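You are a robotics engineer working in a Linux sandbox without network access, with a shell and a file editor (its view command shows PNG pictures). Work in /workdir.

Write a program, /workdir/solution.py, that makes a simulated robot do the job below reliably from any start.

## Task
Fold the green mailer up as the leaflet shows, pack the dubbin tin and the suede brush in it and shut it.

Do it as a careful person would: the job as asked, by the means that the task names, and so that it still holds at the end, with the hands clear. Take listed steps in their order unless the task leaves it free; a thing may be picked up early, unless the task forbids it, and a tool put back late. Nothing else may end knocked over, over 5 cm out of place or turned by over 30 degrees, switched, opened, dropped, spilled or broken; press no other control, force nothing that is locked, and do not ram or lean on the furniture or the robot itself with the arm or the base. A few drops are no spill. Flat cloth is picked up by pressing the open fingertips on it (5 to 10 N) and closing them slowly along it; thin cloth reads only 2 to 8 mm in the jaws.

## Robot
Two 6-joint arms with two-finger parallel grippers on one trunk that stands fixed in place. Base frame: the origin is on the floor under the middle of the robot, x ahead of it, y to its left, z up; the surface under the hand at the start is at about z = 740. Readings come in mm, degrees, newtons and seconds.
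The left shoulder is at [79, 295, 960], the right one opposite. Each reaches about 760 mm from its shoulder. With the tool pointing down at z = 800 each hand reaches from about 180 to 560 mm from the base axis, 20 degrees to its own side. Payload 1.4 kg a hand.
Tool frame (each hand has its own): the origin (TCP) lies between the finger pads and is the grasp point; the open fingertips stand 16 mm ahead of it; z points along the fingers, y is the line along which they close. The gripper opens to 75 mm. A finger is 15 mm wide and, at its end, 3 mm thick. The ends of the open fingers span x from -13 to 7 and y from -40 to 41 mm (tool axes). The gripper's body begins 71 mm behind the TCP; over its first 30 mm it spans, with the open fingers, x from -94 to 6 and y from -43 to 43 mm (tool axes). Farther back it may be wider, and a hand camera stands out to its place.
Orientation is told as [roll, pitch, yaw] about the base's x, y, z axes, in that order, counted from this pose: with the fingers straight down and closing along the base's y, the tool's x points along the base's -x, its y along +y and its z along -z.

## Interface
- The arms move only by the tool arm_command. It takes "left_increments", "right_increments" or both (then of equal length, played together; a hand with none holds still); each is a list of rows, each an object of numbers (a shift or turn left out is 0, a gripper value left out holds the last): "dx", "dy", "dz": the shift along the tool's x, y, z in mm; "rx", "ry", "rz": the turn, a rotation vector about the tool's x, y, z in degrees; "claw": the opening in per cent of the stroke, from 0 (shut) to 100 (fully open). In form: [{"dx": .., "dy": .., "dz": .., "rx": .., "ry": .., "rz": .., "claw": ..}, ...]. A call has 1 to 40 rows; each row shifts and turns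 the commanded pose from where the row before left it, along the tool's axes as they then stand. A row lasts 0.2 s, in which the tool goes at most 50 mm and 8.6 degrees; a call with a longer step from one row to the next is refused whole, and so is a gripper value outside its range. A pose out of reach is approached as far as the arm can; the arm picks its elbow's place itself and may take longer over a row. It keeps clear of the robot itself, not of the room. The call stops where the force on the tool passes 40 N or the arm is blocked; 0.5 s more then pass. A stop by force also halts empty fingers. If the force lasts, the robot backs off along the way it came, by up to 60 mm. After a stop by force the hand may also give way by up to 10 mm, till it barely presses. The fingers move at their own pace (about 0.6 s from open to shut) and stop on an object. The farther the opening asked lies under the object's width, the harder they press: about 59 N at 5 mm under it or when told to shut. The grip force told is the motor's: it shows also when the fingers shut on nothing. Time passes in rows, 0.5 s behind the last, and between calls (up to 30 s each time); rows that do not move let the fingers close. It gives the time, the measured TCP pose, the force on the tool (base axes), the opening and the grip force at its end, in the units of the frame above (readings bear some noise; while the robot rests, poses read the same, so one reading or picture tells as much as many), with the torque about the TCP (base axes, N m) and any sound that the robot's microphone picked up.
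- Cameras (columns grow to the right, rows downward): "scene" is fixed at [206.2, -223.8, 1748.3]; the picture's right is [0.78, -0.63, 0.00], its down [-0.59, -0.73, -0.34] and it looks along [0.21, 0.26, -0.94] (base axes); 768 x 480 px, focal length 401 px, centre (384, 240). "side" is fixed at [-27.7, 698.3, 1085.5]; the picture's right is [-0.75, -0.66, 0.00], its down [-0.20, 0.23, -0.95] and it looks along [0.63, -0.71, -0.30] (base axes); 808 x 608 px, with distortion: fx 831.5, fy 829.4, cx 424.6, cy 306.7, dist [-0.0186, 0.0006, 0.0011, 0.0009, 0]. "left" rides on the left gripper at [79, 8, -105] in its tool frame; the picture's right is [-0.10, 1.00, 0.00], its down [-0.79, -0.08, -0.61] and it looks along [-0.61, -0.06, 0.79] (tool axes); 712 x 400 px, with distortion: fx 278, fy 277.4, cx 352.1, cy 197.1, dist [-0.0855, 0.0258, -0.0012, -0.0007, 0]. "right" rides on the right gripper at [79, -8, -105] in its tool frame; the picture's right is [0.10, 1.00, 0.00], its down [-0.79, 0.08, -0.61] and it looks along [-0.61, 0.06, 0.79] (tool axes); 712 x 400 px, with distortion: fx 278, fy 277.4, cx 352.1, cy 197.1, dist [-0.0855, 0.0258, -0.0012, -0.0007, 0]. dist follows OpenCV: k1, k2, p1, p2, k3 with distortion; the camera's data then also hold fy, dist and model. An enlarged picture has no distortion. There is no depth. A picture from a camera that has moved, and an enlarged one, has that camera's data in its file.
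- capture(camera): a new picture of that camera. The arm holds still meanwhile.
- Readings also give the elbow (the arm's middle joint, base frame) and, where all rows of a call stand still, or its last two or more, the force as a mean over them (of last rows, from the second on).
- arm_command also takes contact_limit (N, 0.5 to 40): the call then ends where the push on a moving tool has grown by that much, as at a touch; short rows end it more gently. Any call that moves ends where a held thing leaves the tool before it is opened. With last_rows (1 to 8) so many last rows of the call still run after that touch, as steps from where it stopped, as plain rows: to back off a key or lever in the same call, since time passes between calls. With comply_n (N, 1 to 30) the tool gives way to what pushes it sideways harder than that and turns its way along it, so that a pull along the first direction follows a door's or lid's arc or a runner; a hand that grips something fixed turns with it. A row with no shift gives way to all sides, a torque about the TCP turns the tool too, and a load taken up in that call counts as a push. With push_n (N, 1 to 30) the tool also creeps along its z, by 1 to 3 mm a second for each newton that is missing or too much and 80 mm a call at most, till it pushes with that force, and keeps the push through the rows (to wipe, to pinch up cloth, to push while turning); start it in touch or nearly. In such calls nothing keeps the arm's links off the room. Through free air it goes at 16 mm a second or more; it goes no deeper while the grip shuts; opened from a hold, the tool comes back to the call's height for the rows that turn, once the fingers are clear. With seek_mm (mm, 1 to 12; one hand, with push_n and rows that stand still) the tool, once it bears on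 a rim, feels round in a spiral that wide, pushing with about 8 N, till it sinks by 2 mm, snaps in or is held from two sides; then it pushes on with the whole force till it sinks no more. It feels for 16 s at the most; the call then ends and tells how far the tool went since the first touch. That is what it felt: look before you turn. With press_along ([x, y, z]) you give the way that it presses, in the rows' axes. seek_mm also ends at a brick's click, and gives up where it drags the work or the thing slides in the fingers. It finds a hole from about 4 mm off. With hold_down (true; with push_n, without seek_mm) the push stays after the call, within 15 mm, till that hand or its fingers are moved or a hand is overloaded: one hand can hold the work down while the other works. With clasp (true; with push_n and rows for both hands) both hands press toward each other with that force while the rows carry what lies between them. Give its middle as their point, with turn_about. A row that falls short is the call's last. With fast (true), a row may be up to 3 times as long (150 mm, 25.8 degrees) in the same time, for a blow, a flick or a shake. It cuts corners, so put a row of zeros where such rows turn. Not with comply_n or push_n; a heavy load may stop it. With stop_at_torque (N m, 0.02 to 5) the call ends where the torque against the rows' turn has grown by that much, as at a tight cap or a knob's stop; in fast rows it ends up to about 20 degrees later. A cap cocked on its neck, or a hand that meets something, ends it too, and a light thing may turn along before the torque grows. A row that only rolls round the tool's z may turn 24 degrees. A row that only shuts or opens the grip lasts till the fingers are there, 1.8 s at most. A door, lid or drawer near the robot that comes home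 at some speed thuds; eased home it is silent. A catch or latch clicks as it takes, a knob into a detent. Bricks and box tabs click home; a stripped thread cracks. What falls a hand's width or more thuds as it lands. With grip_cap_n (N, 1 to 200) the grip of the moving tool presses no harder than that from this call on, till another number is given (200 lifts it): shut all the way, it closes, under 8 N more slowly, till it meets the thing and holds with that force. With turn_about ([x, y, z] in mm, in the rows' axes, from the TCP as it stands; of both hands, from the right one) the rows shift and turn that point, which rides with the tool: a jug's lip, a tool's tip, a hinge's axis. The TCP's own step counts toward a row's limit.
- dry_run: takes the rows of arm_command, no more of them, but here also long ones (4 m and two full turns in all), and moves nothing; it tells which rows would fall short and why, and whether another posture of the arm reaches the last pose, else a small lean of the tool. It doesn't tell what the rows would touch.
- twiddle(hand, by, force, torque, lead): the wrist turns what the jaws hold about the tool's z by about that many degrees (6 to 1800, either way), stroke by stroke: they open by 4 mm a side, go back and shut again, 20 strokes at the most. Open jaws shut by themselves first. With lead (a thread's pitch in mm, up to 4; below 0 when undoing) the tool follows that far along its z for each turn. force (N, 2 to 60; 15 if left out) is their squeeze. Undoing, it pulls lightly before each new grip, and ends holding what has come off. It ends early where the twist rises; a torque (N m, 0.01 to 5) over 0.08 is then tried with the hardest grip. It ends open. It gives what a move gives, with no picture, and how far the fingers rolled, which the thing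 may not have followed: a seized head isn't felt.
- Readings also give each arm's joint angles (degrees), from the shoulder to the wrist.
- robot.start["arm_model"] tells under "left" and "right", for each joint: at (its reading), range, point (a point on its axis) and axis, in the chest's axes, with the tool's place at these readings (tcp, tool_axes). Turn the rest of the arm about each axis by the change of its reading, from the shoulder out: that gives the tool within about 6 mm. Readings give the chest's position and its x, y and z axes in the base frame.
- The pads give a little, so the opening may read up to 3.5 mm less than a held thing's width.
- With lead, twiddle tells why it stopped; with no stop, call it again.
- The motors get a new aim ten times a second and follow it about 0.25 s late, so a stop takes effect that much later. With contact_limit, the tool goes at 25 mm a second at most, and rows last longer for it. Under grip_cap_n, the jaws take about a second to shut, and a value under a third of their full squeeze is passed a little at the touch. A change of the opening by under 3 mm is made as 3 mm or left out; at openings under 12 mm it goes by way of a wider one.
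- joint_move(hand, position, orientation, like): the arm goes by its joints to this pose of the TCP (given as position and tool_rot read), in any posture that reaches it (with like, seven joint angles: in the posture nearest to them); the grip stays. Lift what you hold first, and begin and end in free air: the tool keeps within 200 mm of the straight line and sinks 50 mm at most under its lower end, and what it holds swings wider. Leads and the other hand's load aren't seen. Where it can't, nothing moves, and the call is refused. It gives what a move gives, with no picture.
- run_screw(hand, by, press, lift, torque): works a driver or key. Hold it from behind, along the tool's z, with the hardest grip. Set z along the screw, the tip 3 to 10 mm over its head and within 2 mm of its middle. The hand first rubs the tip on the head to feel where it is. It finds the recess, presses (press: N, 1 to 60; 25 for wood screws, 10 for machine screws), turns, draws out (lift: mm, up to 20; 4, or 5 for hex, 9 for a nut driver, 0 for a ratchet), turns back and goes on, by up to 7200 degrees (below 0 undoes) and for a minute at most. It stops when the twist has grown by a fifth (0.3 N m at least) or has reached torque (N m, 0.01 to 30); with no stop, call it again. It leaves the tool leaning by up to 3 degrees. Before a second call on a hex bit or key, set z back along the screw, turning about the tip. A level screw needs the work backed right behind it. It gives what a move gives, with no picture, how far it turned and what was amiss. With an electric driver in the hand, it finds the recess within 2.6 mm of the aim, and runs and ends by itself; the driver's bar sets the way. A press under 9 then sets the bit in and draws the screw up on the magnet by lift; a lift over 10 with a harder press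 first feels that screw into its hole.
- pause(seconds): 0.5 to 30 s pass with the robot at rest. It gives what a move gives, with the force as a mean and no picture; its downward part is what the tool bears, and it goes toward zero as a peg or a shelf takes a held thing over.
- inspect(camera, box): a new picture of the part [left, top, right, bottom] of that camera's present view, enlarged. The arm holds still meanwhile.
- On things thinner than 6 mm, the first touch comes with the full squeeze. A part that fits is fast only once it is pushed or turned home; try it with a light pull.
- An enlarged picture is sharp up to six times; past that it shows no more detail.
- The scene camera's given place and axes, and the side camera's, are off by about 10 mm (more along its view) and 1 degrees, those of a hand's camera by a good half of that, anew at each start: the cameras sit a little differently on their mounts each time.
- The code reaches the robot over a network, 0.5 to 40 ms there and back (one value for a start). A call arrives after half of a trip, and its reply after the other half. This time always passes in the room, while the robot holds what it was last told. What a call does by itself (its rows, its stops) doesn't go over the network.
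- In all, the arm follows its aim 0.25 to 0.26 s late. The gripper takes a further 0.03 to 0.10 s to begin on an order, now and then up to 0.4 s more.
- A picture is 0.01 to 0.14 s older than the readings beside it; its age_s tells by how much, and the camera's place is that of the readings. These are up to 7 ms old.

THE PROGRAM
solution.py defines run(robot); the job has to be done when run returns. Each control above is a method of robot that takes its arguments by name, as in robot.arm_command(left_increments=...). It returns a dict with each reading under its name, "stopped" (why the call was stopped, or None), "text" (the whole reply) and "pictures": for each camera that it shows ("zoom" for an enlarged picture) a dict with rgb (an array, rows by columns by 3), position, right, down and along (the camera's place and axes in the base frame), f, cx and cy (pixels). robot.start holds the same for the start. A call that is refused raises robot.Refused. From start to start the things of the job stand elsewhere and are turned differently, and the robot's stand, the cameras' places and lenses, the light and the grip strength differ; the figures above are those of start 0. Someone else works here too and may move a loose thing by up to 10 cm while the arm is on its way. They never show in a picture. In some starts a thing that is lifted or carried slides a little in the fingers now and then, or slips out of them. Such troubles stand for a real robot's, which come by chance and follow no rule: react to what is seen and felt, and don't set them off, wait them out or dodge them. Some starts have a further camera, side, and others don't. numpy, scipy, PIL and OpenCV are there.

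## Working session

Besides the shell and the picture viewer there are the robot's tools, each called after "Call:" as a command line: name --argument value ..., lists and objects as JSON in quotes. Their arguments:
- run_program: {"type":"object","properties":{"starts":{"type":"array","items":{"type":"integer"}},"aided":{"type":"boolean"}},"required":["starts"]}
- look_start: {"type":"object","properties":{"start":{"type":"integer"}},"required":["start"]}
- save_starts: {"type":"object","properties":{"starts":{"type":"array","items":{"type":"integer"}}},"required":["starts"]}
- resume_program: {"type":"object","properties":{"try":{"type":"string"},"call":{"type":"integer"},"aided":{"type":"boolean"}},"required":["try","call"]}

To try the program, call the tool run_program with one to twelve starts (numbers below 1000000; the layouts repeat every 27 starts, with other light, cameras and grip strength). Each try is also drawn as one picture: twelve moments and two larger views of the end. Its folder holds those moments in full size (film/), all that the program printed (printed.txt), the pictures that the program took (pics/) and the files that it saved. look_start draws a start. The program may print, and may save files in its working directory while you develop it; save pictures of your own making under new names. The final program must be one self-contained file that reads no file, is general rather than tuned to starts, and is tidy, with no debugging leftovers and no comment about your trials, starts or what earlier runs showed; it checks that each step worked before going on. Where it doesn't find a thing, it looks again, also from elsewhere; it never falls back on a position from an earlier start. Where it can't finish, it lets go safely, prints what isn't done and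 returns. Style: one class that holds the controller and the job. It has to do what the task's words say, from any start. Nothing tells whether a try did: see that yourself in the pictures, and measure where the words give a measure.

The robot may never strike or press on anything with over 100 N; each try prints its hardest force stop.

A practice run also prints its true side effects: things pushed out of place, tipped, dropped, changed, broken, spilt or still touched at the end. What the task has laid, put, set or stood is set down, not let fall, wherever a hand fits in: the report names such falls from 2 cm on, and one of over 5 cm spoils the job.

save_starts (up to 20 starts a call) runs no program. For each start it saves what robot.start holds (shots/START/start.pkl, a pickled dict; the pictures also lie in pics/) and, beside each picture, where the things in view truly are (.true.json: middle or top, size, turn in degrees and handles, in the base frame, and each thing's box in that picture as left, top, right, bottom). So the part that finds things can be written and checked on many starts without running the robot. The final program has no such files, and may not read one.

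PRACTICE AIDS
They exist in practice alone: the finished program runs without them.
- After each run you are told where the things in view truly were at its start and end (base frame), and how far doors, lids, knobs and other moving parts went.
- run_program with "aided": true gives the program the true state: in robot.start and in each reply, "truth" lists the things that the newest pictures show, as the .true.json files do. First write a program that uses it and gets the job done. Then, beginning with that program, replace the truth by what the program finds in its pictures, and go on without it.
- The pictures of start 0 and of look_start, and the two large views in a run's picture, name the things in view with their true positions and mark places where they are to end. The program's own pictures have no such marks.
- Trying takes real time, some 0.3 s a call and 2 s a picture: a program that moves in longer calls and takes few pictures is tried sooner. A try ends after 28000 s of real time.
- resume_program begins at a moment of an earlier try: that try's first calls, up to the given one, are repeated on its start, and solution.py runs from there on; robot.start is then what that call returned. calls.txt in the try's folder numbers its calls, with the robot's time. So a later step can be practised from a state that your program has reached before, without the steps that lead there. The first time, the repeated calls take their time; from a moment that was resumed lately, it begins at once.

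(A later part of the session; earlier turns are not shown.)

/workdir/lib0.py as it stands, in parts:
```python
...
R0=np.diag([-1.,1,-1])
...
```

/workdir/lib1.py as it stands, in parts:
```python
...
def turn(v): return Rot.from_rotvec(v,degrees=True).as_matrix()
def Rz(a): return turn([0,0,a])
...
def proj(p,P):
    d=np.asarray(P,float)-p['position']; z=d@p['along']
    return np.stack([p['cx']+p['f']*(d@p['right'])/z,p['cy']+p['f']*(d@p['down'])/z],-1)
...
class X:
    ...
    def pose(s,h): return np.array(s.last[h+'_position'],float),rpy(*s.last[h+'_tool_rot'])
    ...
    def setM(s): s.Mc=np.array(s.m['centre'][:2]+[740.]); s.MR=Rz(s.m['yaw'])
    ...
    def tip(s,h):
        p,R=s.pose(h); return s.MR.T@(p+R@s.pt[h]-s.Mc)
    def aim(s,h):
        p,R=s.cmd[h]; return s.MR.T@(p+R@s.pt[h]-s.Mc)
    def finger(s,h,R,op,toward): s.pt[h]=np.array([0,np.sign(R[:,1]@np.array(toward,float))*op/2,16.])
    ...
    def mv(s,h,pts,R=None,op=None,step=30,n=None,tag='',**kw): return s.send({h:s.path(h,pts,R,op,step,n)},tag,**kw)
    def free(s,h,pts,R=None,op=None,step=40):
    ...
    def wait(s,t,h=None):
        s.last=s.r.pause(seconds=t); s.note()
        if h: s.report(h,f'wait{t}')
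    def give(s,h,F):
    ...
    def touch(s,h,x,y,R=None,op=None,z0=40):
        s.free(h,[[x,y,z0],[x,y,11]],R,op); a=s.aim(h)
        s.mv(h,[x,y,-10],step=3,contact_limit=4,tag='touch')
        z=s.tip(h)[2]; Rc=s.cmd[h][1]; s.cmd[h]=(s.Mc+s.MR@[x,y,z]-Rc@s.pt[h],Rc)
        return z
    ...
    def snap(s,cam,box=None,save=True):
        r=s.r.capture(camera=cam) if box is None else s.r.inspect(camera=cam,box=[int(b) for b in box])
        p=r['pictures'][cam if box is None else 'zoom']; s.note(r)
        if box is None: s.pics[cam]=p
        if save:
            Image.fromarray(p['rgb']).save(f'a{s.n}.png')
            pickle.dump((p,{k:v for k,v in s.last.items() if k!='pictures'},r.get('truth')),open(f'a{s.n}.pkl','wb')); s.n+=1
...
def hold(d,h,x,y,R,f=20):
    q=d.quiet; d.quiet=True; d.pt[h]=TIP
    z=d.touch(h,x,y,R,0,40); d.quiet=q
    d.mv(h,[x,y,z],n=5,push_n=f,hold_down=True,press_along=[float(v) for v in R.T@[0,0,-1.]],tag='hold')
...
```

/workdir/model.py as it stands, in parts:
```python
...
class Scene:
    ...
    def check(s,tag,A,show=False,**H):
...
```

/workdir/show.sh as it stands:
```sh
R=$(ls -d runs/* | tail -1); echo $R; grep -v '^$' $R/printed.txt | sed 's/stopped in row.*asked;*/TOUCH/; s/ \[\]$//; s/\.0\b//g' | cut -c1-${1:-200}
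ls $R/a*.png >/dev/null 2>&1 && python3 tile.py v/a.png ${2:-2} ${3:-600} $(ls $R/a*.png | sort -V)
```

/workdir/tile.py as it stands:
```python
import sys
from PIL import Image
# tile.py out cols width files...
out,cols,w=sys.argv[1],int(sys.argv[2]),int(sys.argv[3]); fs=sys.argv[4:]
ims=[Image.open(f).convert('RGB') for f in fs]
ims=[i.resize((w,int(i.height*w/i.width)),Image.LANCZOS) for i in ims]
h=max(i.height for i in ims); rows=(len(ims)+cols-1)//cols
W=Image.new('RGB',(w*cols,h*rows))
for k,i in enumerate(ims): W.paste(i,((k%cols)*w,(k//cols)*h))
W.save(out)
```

View /workdir/start0/pics/000_side.png

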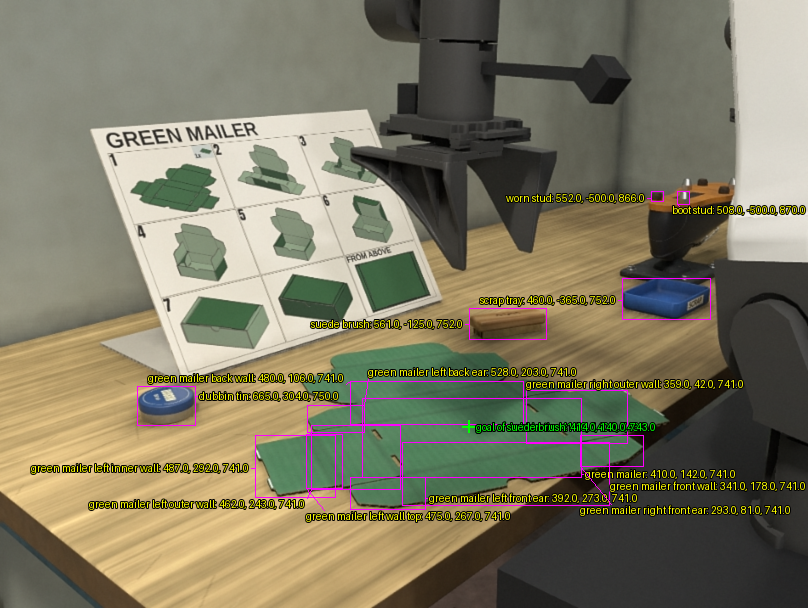

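```bash
cd /workdir; cat > e5.py <<'E'
def raise_flap(d,h,hinge,out,L,R0,pre=15,gap=7,end=143,r2=None):
    out=np.array([*out,0.]); hinge=np.array([*hinge,0.]); up=np.array([0,0,1.]); ax=np.cross(up,out)
    Rt=lambda t:turn(ax*t)@R0
    dr=lambda a:out*np.cos(np.radians(a))+up*np.sin(np.radians(a))
    d.finger(h,Rt(10),75,out); q=d.quiet; d.quiet=True
    p=hinge+out*(L+gap); z=d.touch(h,*p[:2],Rt(10),75); d.quiet=q
    d.mv(h,[p+up*(z-1),hinge+out*(L-pre)+up*(z-1)],[Rt(10),Rt(13)],step=5,tag=f'z{z:.1f} load')
    A=np.linspace(0,62,8)[1:]
    d.mv(h,[hinge+up*z+dr(a)*L-dr(a*.3)*pre*(1-a/100) for a in A],Rt(13),n=1,tag='lift')
    d.mv(h,d.aim(h)-up*3,op=25,n=4,tag='close'); d.finger(h,Rt(13),25,out)
    r=r2 or L-12; A=np.linspace(100,end,5)
    d.mv(h,[hinge+up*(z+1.5)+dr(a)*r+dr(a-90)*1.5 for a in A],[Rt(13+(a-100)*.4) for a in A],n=1,tag='over')
    return z
def go(d):
    hold(d,'right',0,25,lean(80,20,0),20)
    d.snap('right',save=False); d.setM()
    z=raise_flap(d,'left',(25,-53.5),(0,-1),47.5,lean(0,0,0))
    d.snap('left'); a=d.aim('left')
    for t in (0.5,4,10,20,30,60):
        for i in range(int(np.ceil(t/30))): d.wait(min(t,30))
        d.mv('left',[a+[0,-20,8],a+[0,-50,5]],tag=f'rel{t} t={d.last["t"]}')
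        d.mv('left',[a+[0,-20,8],a],tag='again')
E
cat lib1.py e5.py > solution.py
python3 - <<'E'
from model import *
def lean(az,tilt,cam=-90):
    a=np.radians(az)
    return Rot.from_rotvec(np.array([-np.sin(a),np.cos(a),0])*tilt,degrees=True).as_matrix()@Rz(cam-180)@R0
S=Scene(440,87,-177)
R=lean(-90,13,0); pt=lambda R,op,t:np.array([0,np.sign(R[:,1]@np.array(t))*op/2,16.])
H=((0,25,3),lean(80,20,0),0)
S.check('load',{},True,right=H,left=((25,-101,0),R,75,pt(R,75,(0,-1,0))))
S.check('lift',{'F':62},False,right=H,left=((25,-70,42),R,75,pt(R,75,(0,-1,0))))
R=lean(-90,30,0)
S.check('over',{'F':140},True,right=H,left=((25,-26,25),R,25,pt(R,25,(0,-1,0))))
E
```

```text
load
  r q=[36 65 58 43 75 35]  low=60body f-0/base:3 f+0/base:4
  l q=[15 43 98 35 78 19]  low=73body f+0/F:5
  LR [(34, 'f-2', 'body'), (34, 'f-3', 'body')]
lift
  r q=[36 65 58 43 75 35]  low=60body f-0/base:3 f+0/base:4
  l q=[19 40 92 43 78 23]  low=115body f+0/F:3
  LR [(7, 'f-1', 'body'), (8, 'f-0', 'body')]
over
  r q=[36 65 58 43 75 35]  low=60body f-0/base:3 f+0/base:4
  l q=[ 15  42 100  28  62  21]  low=77body f+0/F:4
  LR [(26, 'f-1', 'body'), (27, 'f-2', 'body')]
```

```bash
cd /workdir; cat >> model.py <<'E'
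def lean(az,tilt,cam=-90):
    a=np.radians(az)
    return Rot.from_rotvec(np.array([-np.sin(a),np.cos(a),0])*tilt,degrees=True).as_matrix()@Rz(cam-180)@R0
def fpt(R,op,t): return np.array([0,np.sign(R[:,1]@np.array(t,float))*op/2,16.])
E
python3 - <<'E'
from model import *
S=Scene(440,87,-177)
for hy,tl in((38,28),(38,35),(25,35)):
    H=((0,hy,3),lean(90,tl,0),0); R=lean(-90,13,0)
    S.check(f'lift {hy} {tl}',{'F':62},hy==38 and tl==35,right=H,left=((25,-70,42),R,75,fpt(R,75,(0,-1,0))))
E
```

```text
lift 38 28
  r q=[32 64 64 38 66 32]  low=51body f-0/base:1 f+0/base:3 f-0/B:13
  l q=[19 40 92 43 78 23]  low=115body f+0/F:3
  LR [(32, 'f-1', 'body'), (33, 'f-0', 'body')]
lift 38 35
  r q=[30 62 70 30 59 32]  low=42body f-0/base:1 f+0/base:3 f-0/B:12
  l q=[19 40 92 43 78 23]  low=115body f+0/F:3
  LR [(42, 'f-1', 'body'), (44, 'f-0', 'body')]
lift 25 35
  r q=[31 63 68 31 60 33]  low=42body f-0/base:2 f+0/base:4
  l q=[19 40 92 43 78 23]  low=115body f+0/F:3
  LR [(29, 'f-1', 'body'), (31, 'f-0', 'body')]
```

View /workdir/v/m.png

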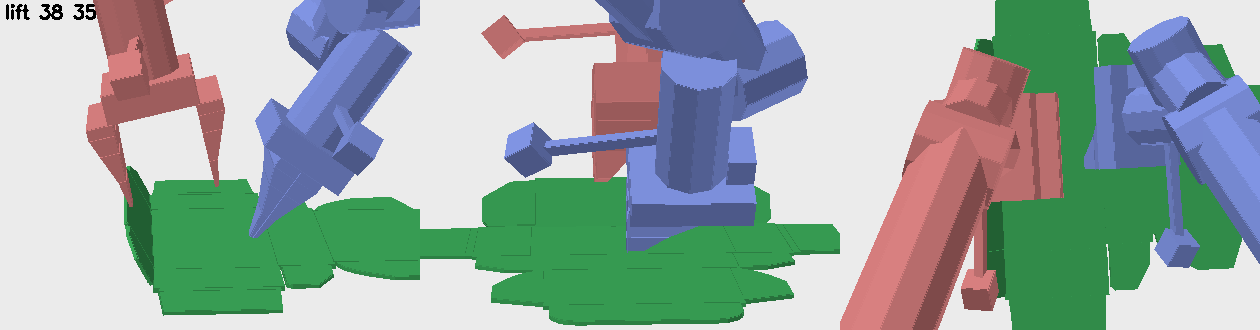

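```bash
cd /workdir; cat > e5.py <<'E'
def down(d,h): return [float(v) for v in d.cmd[h][1].T@[0,0,-1.]]
def hold(d,h,x,y,R,f=20):
    q=d.quiet; d.quiet=True; d.pt[h]=TIP
    z=d.touch(h,x,y,R,0,40); d.quiet=q
    g=d.give(h,[0,0,-f]); print('give',g)
    d.mv(h,np.array([x,y,z])+g*[1,1,.8],n=5,push_n=f,hold_down=True,press_along=down(d,h),tag='hold')
def raise_flap(d,h,hinge,out,L,R0,pre=15,gap=7,end=143,r2=None,then=None):
    out=np.array([*out,0.]); hinge=np.array([*hinge,0.]); up=np.array([0,0,1.]); ax=np.cross(up,out)
    Rt=lambda t:turn(ax*t)@R0
    dr=lambda a:out*np.cos(np.radians(a))+up*np.sin(np.radians(a))
    d.finger(h,Rt(10),75,out); q=d.quiet; d.quiet=True
    p=hinge+out*(L+gap); z=d.touch(h,*p[:2],Rt(10),75); d.quiet=q
    if then: then()
    d.mv(h,[p+up*(z-1),hinge+out*(L-pre)+up*(z-1)],[Rt(10),Rt(13)],step=5,tag=f'z{z:.1f} load')
    A=np.linspace(0,62,8)[1:]
    d.mv(h,[hinge+up*z+dr(a)*L-dr(a*.3)*pre*(1-a/100) for a in A],Rt(13),n=1,tag='lift')
    d.mv(h,d.aim(h)-up*3,op=25,n=4,tag='close'); d.finger(h,Rt(13),25,out)
    r=r2 or L-12; A=np.linspace(100,end,5)
    d.mv(h,[hinge+up*(z+1.5)+dr(a)*r+dr(a-90)*1.5 for a in A],[Rt(13+(a-100)*.4) for a in A],n=1,tag='over')
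    return z
def go(d):
    d.free('right',[0,35,80],lean(90,30,0),0)
    d.snap('right',save=False); d.setM()
    z=raise_flap(d,'left',(25,-53.5),(0,-1),47.5,lean(0,0,0),then=lambda:hold(d,'right',0,35,lean(90,30,0),20))
    d.snap('left'); a=d.aim('left')
    for t in (0.5,4,10,20,30,60):
        for i in range(int(np.ceil(t/30))): d.wait(min(t,30))
        d.mv('left',[a+[0,-20,8],a+[0,-50,5]],tag=f'rel{t} t={d.last["t"]}')
        d.mv('left',[a+[0,-20,8],a],tag='again')
E
cat lib1.py e5.py > solution.py
```

```text
(no output)
```

Call:
run_program --starts '[1]' --aided true

```text
start 1: the program ran to its end; ended at 163 s after 33 calls; force stops 0; side effects: care box is still touched; picture: runs/023_start1/film.png
truly, at the start (base frame, mm): green mailer middle [440.0, 87.0, 741.0], turned -177.0 degrees; dubbin tin middle [496.0, 318.0, 750.0], turned -97.0 degrees; green mailer inside top [440.0, 83.0, 743.0], turned -177.0 degrees; suede brush middle [582.0, -161.0, 752.0], turned -90.0 degrees; boot stud middle [458.0, -550.0, 870.0], turned -90.0 degrees; scrap tray middle [410.0, -415.0, 752.0], turned -90.0 degrees; worn stud middle [502.0, -550.0, 866.0], turned -90.0 degrees; green mailer tuck flap middle [453.0, -140.0, 741.0], turned to -0.0 degrees (shut 90.0, open 0.0); green mailer right lid wing middle [355.0, -74.0, 741.0], turned to 0.0 degrees (shut 90.0, open 0.0); green mailer right front ear middle [328.0, 157.0, 741.0], turned to -0.0 degrees (shut 90.0, open 0.0); green mailer lid middle [449.0, -67.0, 741.0], turned to -0.0 degrees (shut 90.0, open 0.0)
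truly, at the end (base frame, mm): green mailer middle [439.0, 89.0, 741.0], turned -177.0 degrees; dubbin tin middle [496.0, 318.0, 750.0], turned -97.0 degrees; green mailer inside top [440.0, 85.0, 743.0], turned -177.0 degrees; suede brush middle [582.0, -161.0, 752.0], turned -90.0 degrees; green mailer back wall middle [444.0, 11.0, 741.0], turned to 0.0 degrees (shut 90.0, open 0.0); green mailer front wall middle [435.0, 166.0, 742.0], turned to 0.8 degrees (shut 90.0, open 0.0); green mailer right outer wall middle [327.0, 82.0, 741.0], turned to 0.0 degrees (shut 90.0, open 0.0); green mailer right front ear middle [327.0, 159.0, 742.0], turned to -0.0 degrees (shut 90.0, open 0.0); green mailer lid middle [448.0, -65.0, 741.0], turned to -0.0 degrees (shut 90.0, open 0.0); green mailer right back ear middle [336.0, 6.0, 741.0], turned to 0.0 degrees (shut 90.0, open 0.0); green mailer left back ear middle [552.0, 18.0, 741.0], turned to 0.0 degrees (shut 90.0, open 0.0); green mailer right wall top middle [299.0, 81.0, 742.0], turned to -0.0 degrees (shut 90.0, open 0.0); green mailer left outer wall middle [552.0, 95.0, 741.0], turned to 0.0 degrees (shut 90.0, open 0.0); green mailer right lid wing middle [354.0, -72.0, 741.0], turned to 0.0 degrees (shut 90.0, open 0.0); green mailer left lid wing middle [543.0, -61.0, 741.0], turned to 0.0 degrees (shut 90.0, open 0.0); green mailer right inner wall middle [272.0, 79.0, 742.0], turned to -0.0 degrees (shut 90.0, open 0.0)
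truly, parts that move: green mailer tuck flap turns from 90 (shut) to 0 (open) degrees: -0 at the start, -0 to -0 on the way, -0 at the end; green mailer right lid wing turns from 90 (shut) to 0 (open) degrees: 0 at the start, 0 to 0 on the way, 0 at the end; green mailer right front ear turns from 90 (shut) to 0 (open) degrees: -0 at the start, -0 to -0 on the way, -0 at the end; green mailer lid turns from 90 (shut) to 0 (open) degrees: -0 at the start, -0 to -0 on the way, -0 at the end; green mailer back wall turns from 90 (shut) to 0 (open) degrees: -0 at the start, -0 to -0 on the way, 0 at the end; green mailer right back ear turns from 90 (shut) to 0 (open) degrees: 0 at the start, 0 to 0 on the way, 0 at the end; green mailer left back ear turns from 90 (shut) to 0 (open) degrees: 0 at the start, 0 to 0 on the way, 0 at the end; green mailer right outer wall turns from 90 (shut) to 0 (open) degrees: -0 at the start, -0 to -0 on the way, 0 at the end
```

```bash
cd /workdir; sh show.sh
```

```text
runs/023_start1
resync right [-1.1  4.5  5.2] [-0.5  0.5  0.7]
give [  8.5  20.5 -31. ]
hold r at 4 36 0.7 e(4 20 -18) F(-3 7 25) op0 | M=(440,87,741,-177,0) 
z0.5 load l at 24 -99 0.3 e(1 13 -1) F(2 -5 2) op75 |   other -3 5 22
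lift l at 21 -74 37.4 e(4 4 3) F(-0 -0 -1) op75 | F=1  other -2 5 21
close l at 23 -74 37.2 e(2 3 0) F(2 -1 -1) op25 |   other -2 5 20
over l at 26 -31 24.3 e(-1 5 0) F(0 1 1) op25 |   other -3 6 21
rel0.5 t=22.4 l at 21 -77 26.1 e(4 1 3) F(-2 0 -1) op25 |   other -2 6 21
again l at 28 -28 23.7 e(-3 2 1) F(3 0 2) op25 |   other -1 4 20
rel4 t=29.2 l at 21 -78 26.9 e(4 2 3) F(-3 0 -1) op25 |   other -2 6 21
again l at 27 -29 26.4 e(-2 3 -2) F(2 -0 0) op25 |   other -3 4 20
rel10 t=42 l at 20 -78 26.5 e(5 2 3) F(-2 1 -3) op25 |   other -2 6 21
again l at 27 -30 25.1 e(-2 3 -1) F(1 -1 -0) op25 |   other -1 4 20
rel20 t=64.7 l at 21 -77 26.1 e(4 1 3) F(-4 1 -1) op25 | M=(440,88,741,-177,0)  other -1 6 20
again l at 27 -27 25.2 e(-2 1 -1) F(2 -1 0) op25 |   other -1 4 20
rel30 t=97.5 l at 19 -77 27 e(6 1 3) F(-3 1 -1) op25 |   other -2 5 20
again l at 27 -25 25 e(-2 -1 -0) F(2 -1 1) op25 |   other -1 4 20
rel60 t=160.7 l at 22 -77 27.1 e(3 1 2) F(-1 1 -1) op25 | M=(439,89,741,-177,0)  other -2 6 20
again l at 28 -28 26.9 e(-3 2 -2) F(2 0 1) op25 |   other -1 3 20
END F=1 M=(439,89,741,-177,0)
```

View /workdir/v/a.png

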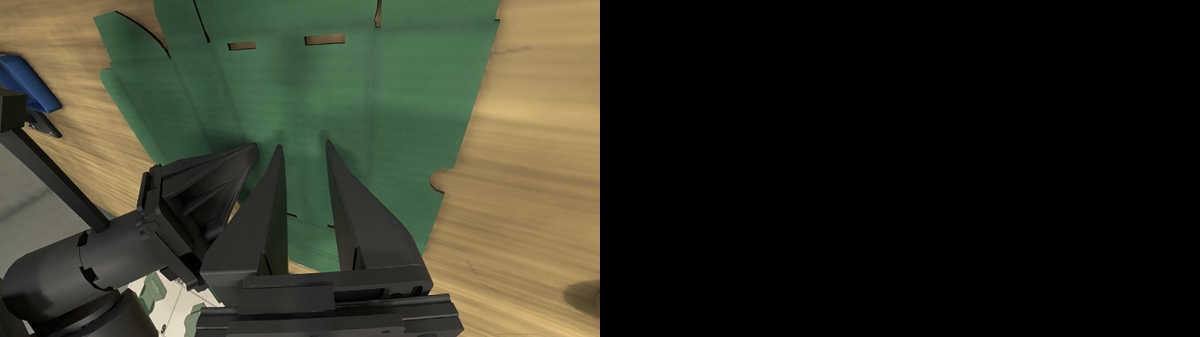

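```bash
cd /workdir; cut -c1-150 runs/023_start1/calls.txt | head -16; cat runs/021*/printed.txt | grep -v '^$' | cut -c1-160
```

```text
1 3.3 s arm_command
2 4.4 s arm_command
3 5.6 s arm_command
4 5.6 s capture
5 8.5 s arm_command
6 10.4 s arm_command
7 11.3 s arm_command
8 12.8 s arm_command
9 14.3 s arm_command
10 16.0 s arm_command
11 17.9 s arm_command
12 19.7 s arm_command
13 21.2 s arm_command
14 21.2 s capture
15 22.4 s pause
16 23.6 s arm_command
hold r at 0 -3 1.9 e(-0 3 4) F(1 -0 28) op0 | M=(351,6,741,-82,0) 
tilt 0
touch l at -195 -1 2.2 e(0 1 -12) F(1 2 0) op50 |  stopped i other 3 -2 27
 l at -179 -1 3.3 e(5 1 -2) F(-2 -2 2) op50 |   other 1 -1 26
 l at -178 -0 3.7 e(4 0 1) F(-1 1 -1) op50 |   other 1 -1 26
 l at -176 1 5.2 e(2 -1 1) F(-0 1 -1) op50 |   other 1 -1 26
 l at -176 1 7.9 e(2 -1 1) F(-0 1 -2) op50 |   other 0 -0 26
 l at -175 1 11.2 e(1 -1 1) F(0 0 -1) op50 |   other 0 -1 27
 l at -175 2 16.4 e(1 -2 2) F(-1 1 -1) op50 |   other 1 -2 26
tilt -8
touch l at -195 -3 10.1 e(-0 3 -20) F(-1 -0 2) op50 |  stopped i other 3 -2 27
 l at -184 -1 11.5 e(10 1 -2) F(-2 1 2) op50 |   left hand out of reach, approached as far as the arm can: row 6 (row 6 the right forearm leant on something, up
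 l at -184 -1 11.8 e(10 1 0) F(-2 1 0) op50 |   the left forearm leant on something, up to 5 N other 1 -2 25
 l at -183 -1 12.3 e(9 1 2) F(-2 1 -2) op50 |   the left forearm leant on something, up to 5 N other 0 -1 24
 l at -183 -1 15.1 e(9 1 2) F(-1 1 -2) op50 |   the left forearm leant on something, up to 7 N other 1 -2 25
 l at -182 -1 17.2 e(8 1 3) F(-0 1 -2) op50 |   the left forearm leant on something, up to 6 N other 1 -3 24
 l at -180 1 24.3 e(6 -1 2) F(-1 1 -2) op50 |   the left forearm leant on something, up to 6 N other 2 -2 26
tilt 8
resync left [-5.5  0.1  1.5] [ 0.4 -0.1  0.3]
touch l at -196 -1 -0.4 e(1 1 -10) F(1 3 4) op50 |  stopped i other 3 -2 26
 l at -192 -1 -0.4 e(18 1 -1) F(-7 0 7) op50 |   other 2 -2 26
 l at -192 -1 0.1 e(18 1 1) F(-7 0 -0) op50 |   other 2 -2 26
 l at -192 -0 0.7 e(18 0 3) F(-7 1 -2) op51 |   other 1 -1 26
 l at -192 -0 3.2 e(18 0 3) F(-5 1 -1) op50 | LO=2  other 2 -2 26
 l at -192 -0 6.5 e(18 0 3) F(-5 1 -2) op50 | LT=1 LI=1  other 2 -2 27
 l at -191 -0 12.5 e(17 0 3) F(-6 1 -2) op50 | LO=4 LT=3 LI=3  other 1 -2 26
END LT=1 LI=1 M=(351,6,741,-82,0)
```

```bash
cd /workdir; python3 - <<'E'
s=open('e5.py').read()
s=s[:s.index('def go(d)')]
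open('lib1.py','a').write(s)
E
cat > e5.py <<'E'
def tipzoom(d,h,r=25):
    d.snap(h,save=False); p=d.pics[h]; P,R=d.pose(h); c=proj(p,P+R@d.pt[h]); d.snap(h,[c[0]-r*1.78,c[1]-r,c[0]+r*1.78,c[1]+r])
def go(d):
    d.snap('left',save=False); d.setM(); h='left'
    R=lean(-90,13,0); d.finger(h,R,75,(0,-1,0)); d.cmd[h]=(d.Mc+d.MR@[25,-86,-.5]-d.MR@R@d.pt[h],d.MR@R)
    tipzoom(d,h)
    d.mv(h,[25,-76,-.5],step=5,tag='more'); tipzoom(d,h)
    for z in(2,5,9,14,20):
        d.mv(h,[25,-76+z*.1,z],step=2,tag=f'z{z}')
        if z in(5,14): tipzoom(d,h)
E
cat lib1.py e5.py > solution.py
```

```text
(no output)
```

Call:
resume_program --try "023_start1" --call 10 --aided true

```text
start 1: the program ran to its end; ended at 23 s after 15 calls; force stops 0; side effects: care box is still touched; picture: runs/024_start1/film.png
truly, at the start (base frame, mm): green mailer middle [440.0, 87.0, 741.0], turned -177.0 degrees; dubbin tin middle [496.0, 318.0, 750.0], turned -97.0 degrees; green mailer inside top [440.0, 83.0, 743.0], turned -177.0 degrees; suede brush middle [582.0, -161.0, 752.0], turned -90.0 degrees; boot stud middle [458.0, -550.0, 870.0], turned -90.0 degrees; scrap tray middle [410.0, -415.0, 752.0], turned -90.0 degrees; worn stud middle [502.0, -550.0, 866.0], turned -90.0 degrees; green mailer tuck flap middle [453.0, -140.0, 741.0], turned to -0.0 degrees (shut 90.0, open 0.0); green mailer right lid wing middle [355.0, -74.0, 741.0], turned to 0.0 degrees (shut 90.0, open 0.0); green mailer right front ear middle [328.0, 157.0, 741.0], turned to -0.0 degrees (shut 90.0, open 0.0); green mailer lid middle [449.0, -67.0, 741.0], turned to -0.0 degrees (shut 90.0, open 0.0)
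truly, at the end (base frame, mm): green mailer middle [440.0, 87.0, 741.0], turned -177.0 degrees; dubbin tin middle [496.0, 318.0, 750.0], turned -97.0 degrees; green mailer inside top [440.0, 83.0, 743.0], turned -177.0 degrees; suede brush middle [582.0, -161.0, 752.0], turned -90.0 degrees; green mailer back wall middle [445.0, 9.0, 742.0], turned to 0.2 degrees (shut 90.0, open 0.0); green mailer front wall middle [435.0, 164.0, 741.0], turned to -0.0 degrees (shut 90.0, open 0.0); green mailer right front ear middle [328.0, 157.0, 742.0], turned to 0.0 degrees (shut 90.0, open 0.0); green mailer lid middle [449.0, -67.0, 742.0], turned to -0.0 degrees (shut 90.0, open 0.0); green mailer right outer wall middle [327.0, 80.0, 742.0], turned to 0.3 degrees (shut 90.0, open 0.0); green mailer right back ear middle [337.0, 4.0, 742.0], turned to 0.0 degrees (shut 90.0, open 0.0); green mailer left back ear middle [552.0, 17.0, 742.0], turned to 0.0 degrees (shut 90.0, open 0.0); green mailer left outer wall middle [553.0, 94.0, 742.0], turned to 0.1 degrees (shut 90.0, open 0.0); green mailer right wall top middle [299.0, 79.0, 742.0], turned to -0.0 degrees (shut 90.0, open 0.0); green mailer left front ear middle [543.0, 170.0, 742.0], turned to 0.0 degrees (shut 90.0, open 0.0); green mailer right lid wing middle [355.0, -74.0, 742.0], turned to 0.0 degrees (shut 90.0, open 0.0); green mailer left lid wing middle [544.0, -63.0, 742.0], turned to 0.0 degrees (shut 90.0, open 0.0)
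truly, parts that move: green mailer tuck flap turns from 90 (shut) to 0 (open) degrees: -0 at the start, -0 to -0 on the way, -0 at the end; green mailer right lid wing turns from 90 (shut) to 0 (open) degrees: 0 at the start, 0 to 0 on the way, 0 at the end; green mailer right front ear turns from 90 (shut) to 0 (open) degrees: -0 at the start, -0 to -0 on the way, 0 at the end; green mailer lid turns from 90 (shut) to 0 (open) degrees: -0 at the start, -0 to -0 on the way, -0 at the end; green mailer back wall turns from 90 (shut) to 0 (open) degrees: -0 at the start, -0 to 0.2 on the way, 0.2 at the end; green mailer right back ear turns from 90 (shut) to 0 (open) degrees: 0 at the start, 0 to 0 on the way, 0 at the end; green mailer left back ear turns from 90 (shut) to 0 (open) degrees: 0 at the start, 0 to 0 on the way, 0 at the end; green mailer right outer wall turns from 90 (shut) to 0 (open) degrees: -0 at the start, -0 to 0.3 on the way, 0.3 at the end
```

```bash
cd /workdir; sh show.sh
```

```text
runs/024_start1
more l at 24 -98 0.1 e(1 22 -1) F(1 -8 2) op75 | M=(440,87,741,-177,0)  other -2 6 21
z2 l at 24 -98 0.6 e(1 22 1) F(-1 -7 0) op75 |   other -3 5 21
z5 l at 23 -97 1.6 e(2 22 3) F(-0 -7 -1) op75 |   other -2 6 22
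z9 l at 23 -97 4 e(2 22 5) F(-1 -7 -2) op75 | F=3 M=(440,87,742,-177,0)  other -3 6 21
z14 l at 23 -97 8.1 e(2 22 6) F(-1 -7 -3) op75 | F=7  other -2 5 21
z20 l at 25 -80 17.5 e(0 6 2) F(-0 0 -2) op75 | F=0 M=(440,87,741,-177,0)  other -3 7 21
END M=(440,87,741,-177,0)
```

View /workdir/v/a.png

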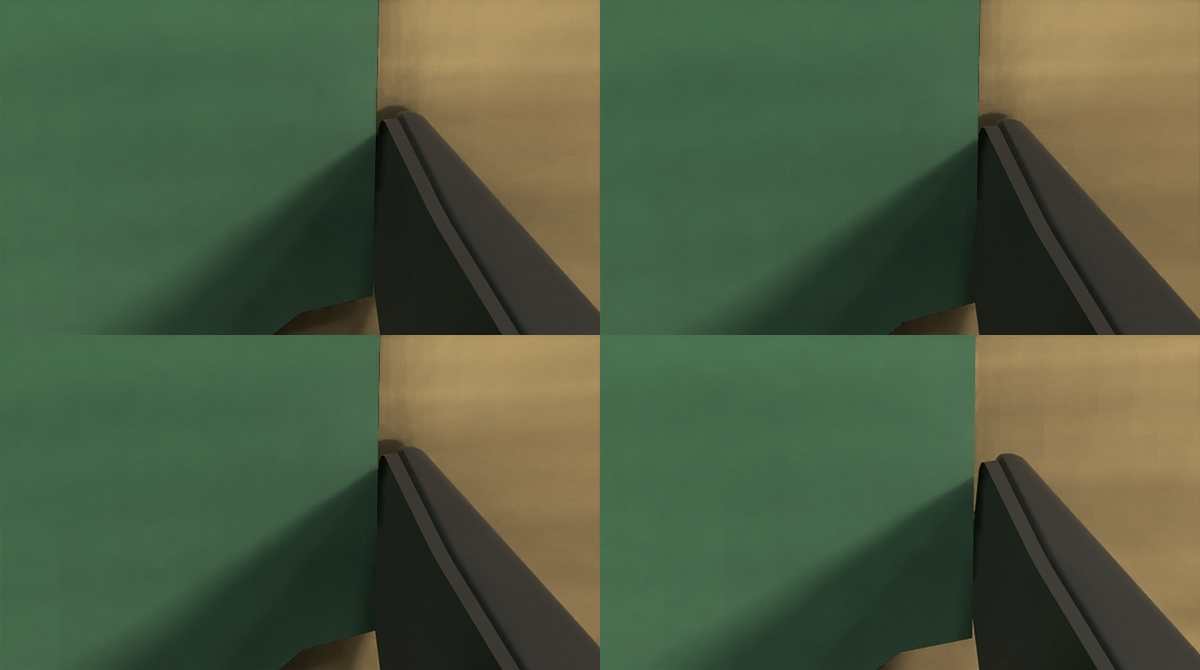

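```bash
cd /workdir; cat > e5.py <<'E'
def go(d):
    d.snap('left',save=False); d.setM(); h='left'; d.quiet=True
    R=lean(-90,13,0); d.finger(h,R,75,(0,-1,0)); d.cmd[h]=(d.Mc+d.MR@[25,-86,-.5]-d.MR@R@d.pt[h],d.MR@R)
    d.mv(h,[[25,-108,0],[25,-108,5]])
    for tilt,pre in((25,15),(25,25),(18,15),(13,15),(8,15),(18,25),(8,25),(13,25),(13,35)):
        d.mv(h,[[25,-108,5],[25,-108,-.5]],lean(-90,max(8,tilt-4),0),step=4)
        d.mv(h,[25,-98+pre,-.5],lean(-90,tilt,0),step=5); a=d.tip(h); F=d.MR.T@d.last['left_contact_force']; Rm=d.MR.T@d.pose(h)[1]
        d.mv(h,[[25,-98+pre,6],[25,-97+pre,12],[25,-96+pre,18]],n=1); A1=d.T['green mailer front wall']['now']; b=d.tip(h)
        d.wait(2); A2=d.T['green mailer front wall']['now']
        d.mv(h,[[25,-100,18],[25,-112,18]])
        print(tilt,pre,'tilt %.1f'%np.degrees(np.arcsin(Rm[1,2])),a,F,'->',b,A1,A2,'set',d.T['green mailer front wall']['now'],d.m['centre'])
E
cat lib1.py e5.py > solution.py
```

```text
(no output)
```

Call:
resume_program --try "023_start1" --call 10 --aided true

```text
start 1: the program ran to its end; ended at 91 s after 47 calls; force stops 1, the hardest at 40 N; side effects: care box is still touched; picture: runs/025_start1/film.png
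truly, at the start (base frame, mm): green mailer middle [440.0, 87.0, 741.0], turned -177.0 degrees; dubbin tin middle [496.0, 318.0, 750.0], turned -97.0 degrees; green mailer inside top [440.0, 83.0, 743.0], turned -177.0 degrees; suede brush middle [582.0, -161.0, 752.0], turned -90.0 degrees; boot stud middle [458.0, -550.0, 870.0], turned -90.0 degrees; scrap tray middle [410.0, -415.0, 752.0], turned -90.0 degrees; worn stud middle [502.0, -550.0, 866.0], turned -90.0 degrees; green mailer tuck flap middle [453.0, -140.0, 741.0], turned to -0.0 degrees (shut 90.0, open 0.0); green mailer right lid wing middle [355.0, -74.0, 741.0], turned to 0.0 degrees (shut 90.0, open 0.0); green mailer right front ear middle [328.0, 157.0, 741.0], turned to -0.0 degrees (shut 90.0, open 0.0); green mailer lid middle [449.0, -67.0, 741.0], turned to -0.0 degrees (shut 90.0, open 0.0)
truly, at the end (base frame, mm): green mailer middle [438.0, 68.0, 741.0], turned -172.0 degrees; dubbin tin middle [496.0, 318.0, 750.0], turned -97.0 degrees; green mailer inside top [439.0, 64.0, 743.0], turned -172.0 degrees; suede brush middle [582.0, -161.0, 752.0], turned -90.0 degrees; green mailer front wall middle [427.0, 145.0, 742.0], turned to 0.5 degrees (shut 90.0, open 0.0); green mailer back wall middle [449.0, -10.0, 742.0], turned to 0.1 degrees (shut 90.0, open 0.0); green mailer right front ear middle [320.0, 128.0, 742.0], turned to -0.0 degrees (shut 90.0, open 0.0); green mailer right outer wall middle [326.0, 52.0, 742.0], turned to 0.2 degrees (shut 90.0, open 0.0); green mailer left outer wall middle [550.0, 84.0, 742.0], turned to 0.3 degrees (shut 90.0, open 0.0); green mailer right back ear middle [342.0, -24.0, 742.0], turned to 0.0 degrees (shut 90.0, open 0.0); green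 mailer left back ear middle [556.0, 7.0, 742.0], turned to 0.0 degrees (shut 90.0, open 0.0); green mailer lid middle [460.0, -85.0, 742.0], turned to 0.0 degrees (shut 90.0, open 0.0); green mailer left front ear middle [534.0, 159.0, 742.0], turned to -0.0 degrees (shut 90.0, open 0.0); green mailer right wall top middle [299.0, 48.0, 742.0], turned to -0.0 degrees (shut 90.0, open 0.0); green mailer left wall top middle [578.0, 88.0, 742.0], turned to -0.0 degrees (shut 90.0, open 0.0); green mailer right lid wing middle [367.0, -100.0, 742.0], turned to 0.0 degrees (shut 90.0, open 0.0)
truly, parts that move: green mailer tuck flap turns from 90 (shut) to 0 (open) degrees: -0 at the start, -0 to -0 on the way, -0 at the end; green mailer right lid wing turns from 90 (shut) to 0 (open) degrees: 0 at the start, 0 to 0 on the way, 0 at the end; green mailer right front ear turns from 90 (shut) to 0 (open) degrees: -0 at the start, -0 to -0 on the way, -0 at the end; green mailer lid turns from 90 (shut) to 0 (open) degrees: -0 at the start, -0.1 to 0.2 on the way, 0 at the end; green mailer back wall turns from 90 (shut) to 0 (open) degrees: 0 at the start, 0 to 3 on the way, 0.1 at the end; green mailer front wall turns from 90 (shut) to 0 (open) degrees: -0 at the start, -0 to 7.8 on the way, 0.5 at the end; green mailer right back ear turns from 90 (shut) to 0 (open) degrees: 0 at the start, 0 to 0 on the way, 0 at the end; green mailer left back ear turns from 90 (shut) to 0 (open) degrees: 0 at the start, 0 to 0 on the way, 0 at the end
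```

```bash
cd /workdir; sh show.sh
```

```text
runs/025_start1
25 15 tilt 19.2 [  26.4 -106.8    0.6] [-2.8 -9.1 13.3] -> [ 23.2 -84.   13.2] -0 -0 set -0 [440, 87, 741]
25 25 tilt 18.3 [  24.8 -100.9    0.3] [ -3.5 -10.1  14.7] -> [ 23.7 -97.1   9. ] 7.5 7.5 set 0.2 [440, 87, 741]
18 15 tilt 13.9 [  23.5 -100.2    0.4] [ 0.8 -6.2  7.3] -> [ 22.2 -85.8  14.8] 0.5 0.5 set 0.5 [440, 87, 741]
13 15 tilt 9.2 [ 24.2 -98.8   0.1] [-2.2 -3.9  4.4] -> [ 23.7 -98.   13.5] 7 0.1 set 0.1 [440, 87, 741]
 l at 23 -95 15.4 e(2 -17 3) F(2 -1 1) op75 | M=(440,88,741,-177,0) stopped i stops so far: 1, the hardest at 40 N other -1 2 4
8 15 tilt 4.5 [ 23.5 -98.9  -0.2] [ 2.7 -5.8  1.6] -> [ 23.3 -97.9  13.6] 7.8 7.8 set 0 [440, 88, 741]
18 25 tilt 12.2 [ 30.1 -96.8   0.4] [-0.3 -6.4  3. ] -> [ 30.5 -90.9  11.2] 3.9 3.9 set 0.9 [439, 81, 741]
8 25 tilt 4.7 [ 27.  -87.1  -0. ] [ 3.8 -4.3 -0.2] -> [ 27.  -84.9  13.2] 5.6 5.6 set 0.5 [439, 75, 741]
13 25 tilt 9.9 [ 26.1 -85.2   0.5] [ 2.2 -4.1  1.9] -> [ 25.7 -84.1  12.8] 5.2 0.6 set 0.6 [438, 74, 741]
13 35 tilt 8.3 [ 27.6 -80.9   0.6] [ 2.7 -4.8  1.7] -> [ 27.1 -69.3  14.4] 0.5 0.5 set 0.5 [438, 68, 741]
END M=(438,68,741,-172,0)
```

```bash
cd /workdir
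cat > e5.py <<'E'
def raise_flap(d,h,hinge,out,L,R0,pre=24,gap=7,end=143,r2=None,then=None):
    out=np.array([*out,0.]); hinge=np.array([*hinge,0.]); up=np.array([0,0,1.]); ax=np.cross(up,out)
    Rt=lambda t:turn(ax*t)@R0
    dr=lambda a:out*np.cos(np.radians(a))+up*np.sin(np.radians(a))
    d.finger(h,Rt(8),75,out); q=d.quiet; d.quiet=True
    p=hinge+out*(L+gap); z=d.touch(h,*p[:2],Rt(8),75); d.quiet=q
    if then: then()
    d.mv(h,[p+up*(z-1),hinge+out*(L-pre)+up*(z-.5)],[Rt(8),Rt(12)],step=5,tag=f'z{z:.1f} load')
    A=np.linspace(0,64,9)[1:]
    for B in(A[:3],A[3:6],A[6:]):
        d.mv(h,[hinge+up*z+dr(a)*L-dr(a*.5)*pre*min(1,1.25-a/70) for a in B],[Rt(12+a*.15) for a in B],n=1,tag='lift')
    d.mv(h,d.aim(h)-up*3,op=25,n=4,tag='close'); d.finger(h,Rt(13),25,out)
    r=r2 or L-12; A=np.linspace(100,end,5)
    d.mv(h,[hinge+up*(z+1.5)+dr(a)*r+dr(a-90)*1.5 for a in A],[Rt(20+(a-100)*.3) for a in A],n=1,tag='over')
    return z
def go(d):
    H=lean(90,40,0)
    d.free('right',[0,20,80],H,0)
    d.snap('right',save=False); d.setM()
    z=raise_flap(d,'left',(25,-53.5),(0,-1),47.5,lean(0,0,0),then=lambda:hold(d,'right',0,20,H,25))
    d.snap('left'); a=d.aim('left')
    if d.A['F']<60: return
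    for t in (0.5,4,10,20,30,60):
        for i in range(int(np.ceil(t/30))): d.wait(min(t,30))
        d.mv('left',[a+[0,-20,8],a+[0,-50,5]],tag=f'rel{t} t={d.last["t"]}')
        d.mv('left',[a+[0,-20,8],a],tag='again')
E
cat lib1.py e5.py > solution.py
```

```text
(no output)
```

Call:
run_program --starts '[1]' --aided true

```text
start 1: the program ran to its end; ended at 23 s after 16 calls; force stops 0; side effects: care box is still touched; picture: runs/026_start1/film.png
truly, at the start (base frame, mm): green mailer middle [440.0, 87.0, 741.0], turned -177.0 degrees; dubbin tin middle [496.0, 318.0, 750.0], turned -97.0 degrees; green mailer inside top [440.0, 83.0, 743.0], turned -177.0 degrees; suede brush middle [582.0, -161.0, 752.0], turned -90.0 degrees; boot stud middle [458.0, -550.0, 870.0], turned -90.0 degrees; scrap tray middle [410.0, -415.0, 752.0], turned -90.0 degrees; worn stud middle [502.0, -550.0, 866.0], turned -90.0 degrees; green mailer tuck flap middle [453.0, -140.0, 741.0], turned to -0.0 degrees (shut 90.0, open 0.0); green mailer right lid wing middle [355.0, -74.0, 741.0], turned to 0.0 degrees (shut 90.0, open 0.0); green mailer right front ear middle [328.0, 157.0, 741.0], turned to -0.0 degrees (shut 90.0, open 0.0); green mailer lid middle [449.0, -67.0, 741.0], turned to -0.0 degrees (shut 90.0, open 0.0)
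truly, at the end (base frame, mm): green mailer middle [440.0, 87.0, 741.0], turned -177.0 degrees; dubbin tin middle [496.0, 318.0, 750.0], turned -97.0 degrees; green mailer inside top [440.0, 83.0, 743.0], turned -177.0 degrees; suede brush middle [582.0, -161.0, 752.0], turned -90.0 degrees; green mailer back wall middle [445.0, 9.0, 741.0], turned to 0.0 degrees (shut 90.0, open 0.0); green mailer front wall middle [436.0, 165.0, 742.0], turned to 0.8 degrees (shut 90.0, open 0.0); green mailer right outer wall middle [327.0, 81.0, 742.0], turned to 0.0 degrees (shut 90.0, open 0.0); green mailer right front ear middle [328.0, 158.0, 742.0], turned to 0.0 degrees (shut 90.0, open 0.0); green mailer left back ear middle [552.0, 17.0, 742.0], turned to 0.0 degrees (shut 90.0, open 0.0); green mailer right back ear middle [337.0, 4.0, 742.0], turned to 0.0 degrees (shut 90.0, open 0.0); green mailer lid middle [449.0, -67.0, 741.0], turned to -0.0 degrees (shut 90.0, open 0.0); green mailer left outer wall middle [553.0, 94.0, 742.0], turned to 0.0 degrees (shut 90.0, open 0.0); green mailer right wall top middle [299.0, 79.0, 742.0], turned to -0.0 degrees (shut 90.0, open 0.0); green mailer left wall top middle [581.0, 96.0, 742.0], turned to -0.0 degrees (shut 90.0, open 0.0); green mailer right inner wall middle [272.0, 78.0, 742.0], turned to -0.0 degrees (shut 90.0, open 0.0); green mailer left front ear middle [543.0, 170.0, 742.0], turned to 0.0 degrees (shut 90.0, open 0.0)
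truly, parts that move: green mailer tuck flap turns from 90 (shut) to 0 (open) degrees: -0 at the start, -0 to -0 on the way, -0 at the end; green mailer right lid wing turns from 90 (shut) to 0 (open) degrees: 0 at the start, 0 to 0 on the way, 0 at the end; green mailer right front ear turns from 90 (shut) to 0 (open) degrees: -0 at the start, -0 to -0 on the way, 0 at the end; green mailer lid turns from 90 (shut) to 0 (open) degrees: -0 at the start, -0 to -0 on the way, -0 at the end; green mailer back wall turns from 90 (shut) to 0 (open) degrees: -0 at the start, -0 to -0 on the way, 0 at the end; green mailer right back ear turns from 90 (shut) to 0 (open) degrees: 0 at the start, 0 to 0 on the way, 0 at the end; green mailer left back ear turns from 90 (shut) to 0 (open) degrees: 0 at the start, 0 to 0 on the way, 0 at the end; green mailer right outer wall turns from 90 (shut) to 0 (open) degrees: -0 at the start, -0 to -0 on the way, 0 at the end
```

```bash
cd /workdir; sh show.sh
```

```text
runs/026_start1
resync right [0.7 6.  1.7] [-0.8  0.1  0.6]
give [ 12.7  27.3 -45.9]
hold r at 6 21 -0.8 e(7 26 -28) F(-3 7 26) op0 | M=(440,87,741,-177,0) 
z0.4 load l at 24 -98 0.8 e(1 21 -1) F(2 -7 -0) op75 |   other -2 7 26
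lift l at 25 -82 12.5 e(-0 6 3) F(-3 0 -1) op75 | F=1  other -2 9 26
lift l at 25 -77 26.4 e(-0 4 4) F(-2 0 -2) op75 |   other -2 7 26
lift l at 24 -70 35.8 e(1 3 3) F(-2 1 -2) op75 |   other -2 6 27
close l at 25 -70 35.9 e(0 3 -0) F(-0 1 1) op25 |   other -2 8 25
over l at 27 -31 23.8 e(-2 5 1) F(0 -0 2) op25 |   other -2 7 26
END F=1 M=(440,87,741,-177,0)
```

```bash
cd /workdir; for r in runs/00[5-9]* runs/01[0-2]*; do echo == $r; grep -v '^$' $r/printed.txt | sed 's/cmd \[[^]]*\]//; s/M\[[^]]*\] [-0-9.]* t[0-9.]*//; s/  */ /g; s/\[\]//' | cut -c1-110 | grep -E '[FOB]=[0-9]' | head -22; done
```

```text
== runs/005_start9
== runs/006_start9
== runs/007_start9
 r at [192. -0.2 2.9] F [ 3.7 0.7 -1.8] op 75.0 | RO=1 | 
 r at [192.1 0.1 6.9] F [ 2.7 1.1 -0.8] op 75.0 | RO=2 RT=1 RI=1 | 
 r at [192. -0.1 8.9] F [ 1.8 1.5 -1.5] op 75.0 | RO=3 RT=2 RI=1 | 
 r at [192.2 -0.1 11.6] F [ 2.7 -0.3 -1.3] op 75.0 | RO=4 RT=2 RI=2 | 
 r at [189.3 -0.4 20.5] F [ 4.8 0.7 -1.3] op 75.0 | RO=5 RT=6 RI=6 | 
 r at [182.7 -0.6 35.1] F [ 0.9 -0. -0.8] op 75.0 | RO=2 RT=2 RI=2 | 
 r at [162.2 2.6 47.9] F [-0.5 0.4 -1. ] op 75.0 | RO=1 | 
 r at [151.1 3. 59.7] F [ 0.9 0.6 -1.3] op 75.0 | RO=1 | 
 r at [139.7 2.6 70.1] F [ 0. -0.6 -1.1] op 75.0 | RO=1 | 
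 r at [125.7 1.4 78.1] F [-0.6 0.3 -0.7] op 75.0 | RO=1 | 
 r at [109.9 3.3 86.6] F [ 0.8 -2. 0.7] op 75.0 | RO=1 | 
 r at [95.1 1.9 89.5] F [ 1.4 -2. 0.5] op 75.0 | RO=1 | 
 r at [79.9 2.1 90.4] F [ 0.6 -3.5 0.2] op 75.0 | RO=1 | 
 r at [139.3 4.4 108.1] F [-1.7 3. -0.9] op 75.0 | RO=1 | 
 r at [138.2 10.3 164.2] F [ 0.4 0.6 -0.7] op 75.0 | RO=1 | 
== runs/008_start9
 r at [161.2 0.8 43.4] F [2.6 0. 0.6] op 75.0 | RO=8 RT=38 RI=17 | 
 r at [144.5 2.7 22.6] F [2.7 1.6 0.2] op 0.0 | RO=1 RT=35 RI=14 | 
 r at [117.7 -0.4 28.8] F [8.9 2.2 2.5] op 0.0 | RO=28 RT=29 RI=7 | 
 r at [158.9 5.4 33.2] F [-0.4 -2.8 1.1] op 0.0 | RO=13 RT=18 RI=6 | 
 r at [101.1 -1.2 30. ] F [ 4.5 1.7 -0.1] op 0.0 | RO=47 RT=16 RI=4 | 
 r at [158.9 4.8 33.8] F [-0.7 -2.5 1.6] op 0.0 | RO=20 RT=16 RI=4 | 
 r at [83.1 -0.5 32. ] F [ 2.9 1.1 -0.3] op 0.0 | RO=70 RT=16 RI=4 | 
 r at [159.2 5.7 32.6] F [-0. -2.2 0.6] op 0.0 | RO=32 RT=16 RI=4 | 
 r at [67. -1.6 31.3] F [ 2.5 1.9 -0.6] op 0.0 | RO=100 RT=16 RI=4 | 
 r at [158.2 5.2 33.8] F [-0.5 -2.7 0.3] op 0.0 | RO=48 RT=16 RI=4 | 
 r at [50.5 -1.1 32.8] F [ 1.9 2.2 -0.2] op 0.0 | RO=126 RT=16 RI=4 | 
 r at [157.5 5.2 33.4] F [ 0.6 -2.1 0.9] op 0.0 | RO=62 RT=16 RI=4 | 
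 r at [158.4 2.3 33.9] F [-1.1 -0.9 1.5] op 0.0 | RO=62 RT=16 RI=4 | 
 r at [158.3 2.4 33.9] F [-1. -0.5 1.1] op 0.0 | RO=62 RT=16 RI=4 | 
 r at [158.3 2.5 33.8] F [-0.3 -0.5 0.3] op 0.0 | RO=62 RT=16 RI=4 | 
== runs/009_start9
 l at [-11.5 2.5 11.5] F [-0.8 -0.1 -0.5] op 0.0 | RO=62 RT=16 RI=4 | 
 l at [-64.5 -3.2 8.9] F [0.2 0.7 0.9] op 0.0 | RO=62 RT=16 RI=4 | 
 l at [-62.7 -2.7 0.4] F [ 0.9 3.1 -0.8] op 0.0 | RO=62 RT=16 RI=4 | stopped in row 5 (left hand): the force o
 l at [-59.3 -3.3 -2.4] F [-7.5 -0.5 19.8] op 0.0 | RO=61 RT=16 RI=4 | 
 r at [127.7 -6. 31.4] F [-0.8 -0.3 -1.8] op 0.0 | RO=61 RT=16 RI=4 | 
 r at [58.5 -7.2 29.4] F [ 5.1 -0.7 8.8] op 0.0 | RO=141 RT=16 RI=4 | 
 r at [113.6 -1.5 35.7] F [ 0.1 -1.5 0.8] op 0.0 | RO=72 RT=16 RI=4 | 
 r at [58.6 -7.4 29.3] F [ 5. -1.1 7.9] op 0.0 | RO=141 RT=16 RI=4 | 
 r at [58.5 -7.4 29.1] F [ 6.4 -0.5 9.8] op 0.0 | RO=141 RT=16 RI=4 | 
 r at [113.7 -1.1 35.4] F [ 0.5 -0.4 1.3] op 0.0 | RO=84 RT=16 RI=4 | 
 r at [56.8 -9.3 26. ] F [17.3 0.5 29.6] op 0.0 | RO=143 RT=16 RI=4 | 
 r at [113.2 -1.6 36.2] F [-0.6 -0.8 1.6] op 0.0 | RO=85 RT=16 RI=4 | 
 r at [57.8 -8.3 28.3] F [ 7.3 2.5 13. ] op 0.2 | RO=142 RT=16 RI=4 | stopped in row 23 (right hand): the forc
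 r at [ 45.2 -10.2 26.9] F [1. 1.7 3.4] op 0.2 | RO=139 RT=16 RI=4 | stopped in row 5 (right hand): the force 
 r at [53. -6.6 2.5] F [ 3.3 -0.3 8.2] op 0.0 | RO=85 RT=16 RI=4 | 
 r at [52.8 -6.6 2.6] F [ 3.6 -0.5 7.7] op 0.0 | RO=85 RT=16 RI=4 | 
 r at [116.1 -0.3 27.6] F [-0.1 0. 0.8] op 0.0 | RO=85 RT=16 RI=4 | 
 r at [30.6 -2.8 69.9] F [-0.3 -0.6 0.6] op 0.0 | RO=82 RT=16 RI=4 | 
== runs/010_start9
== runs/011_start9
== runs/012_start9
```

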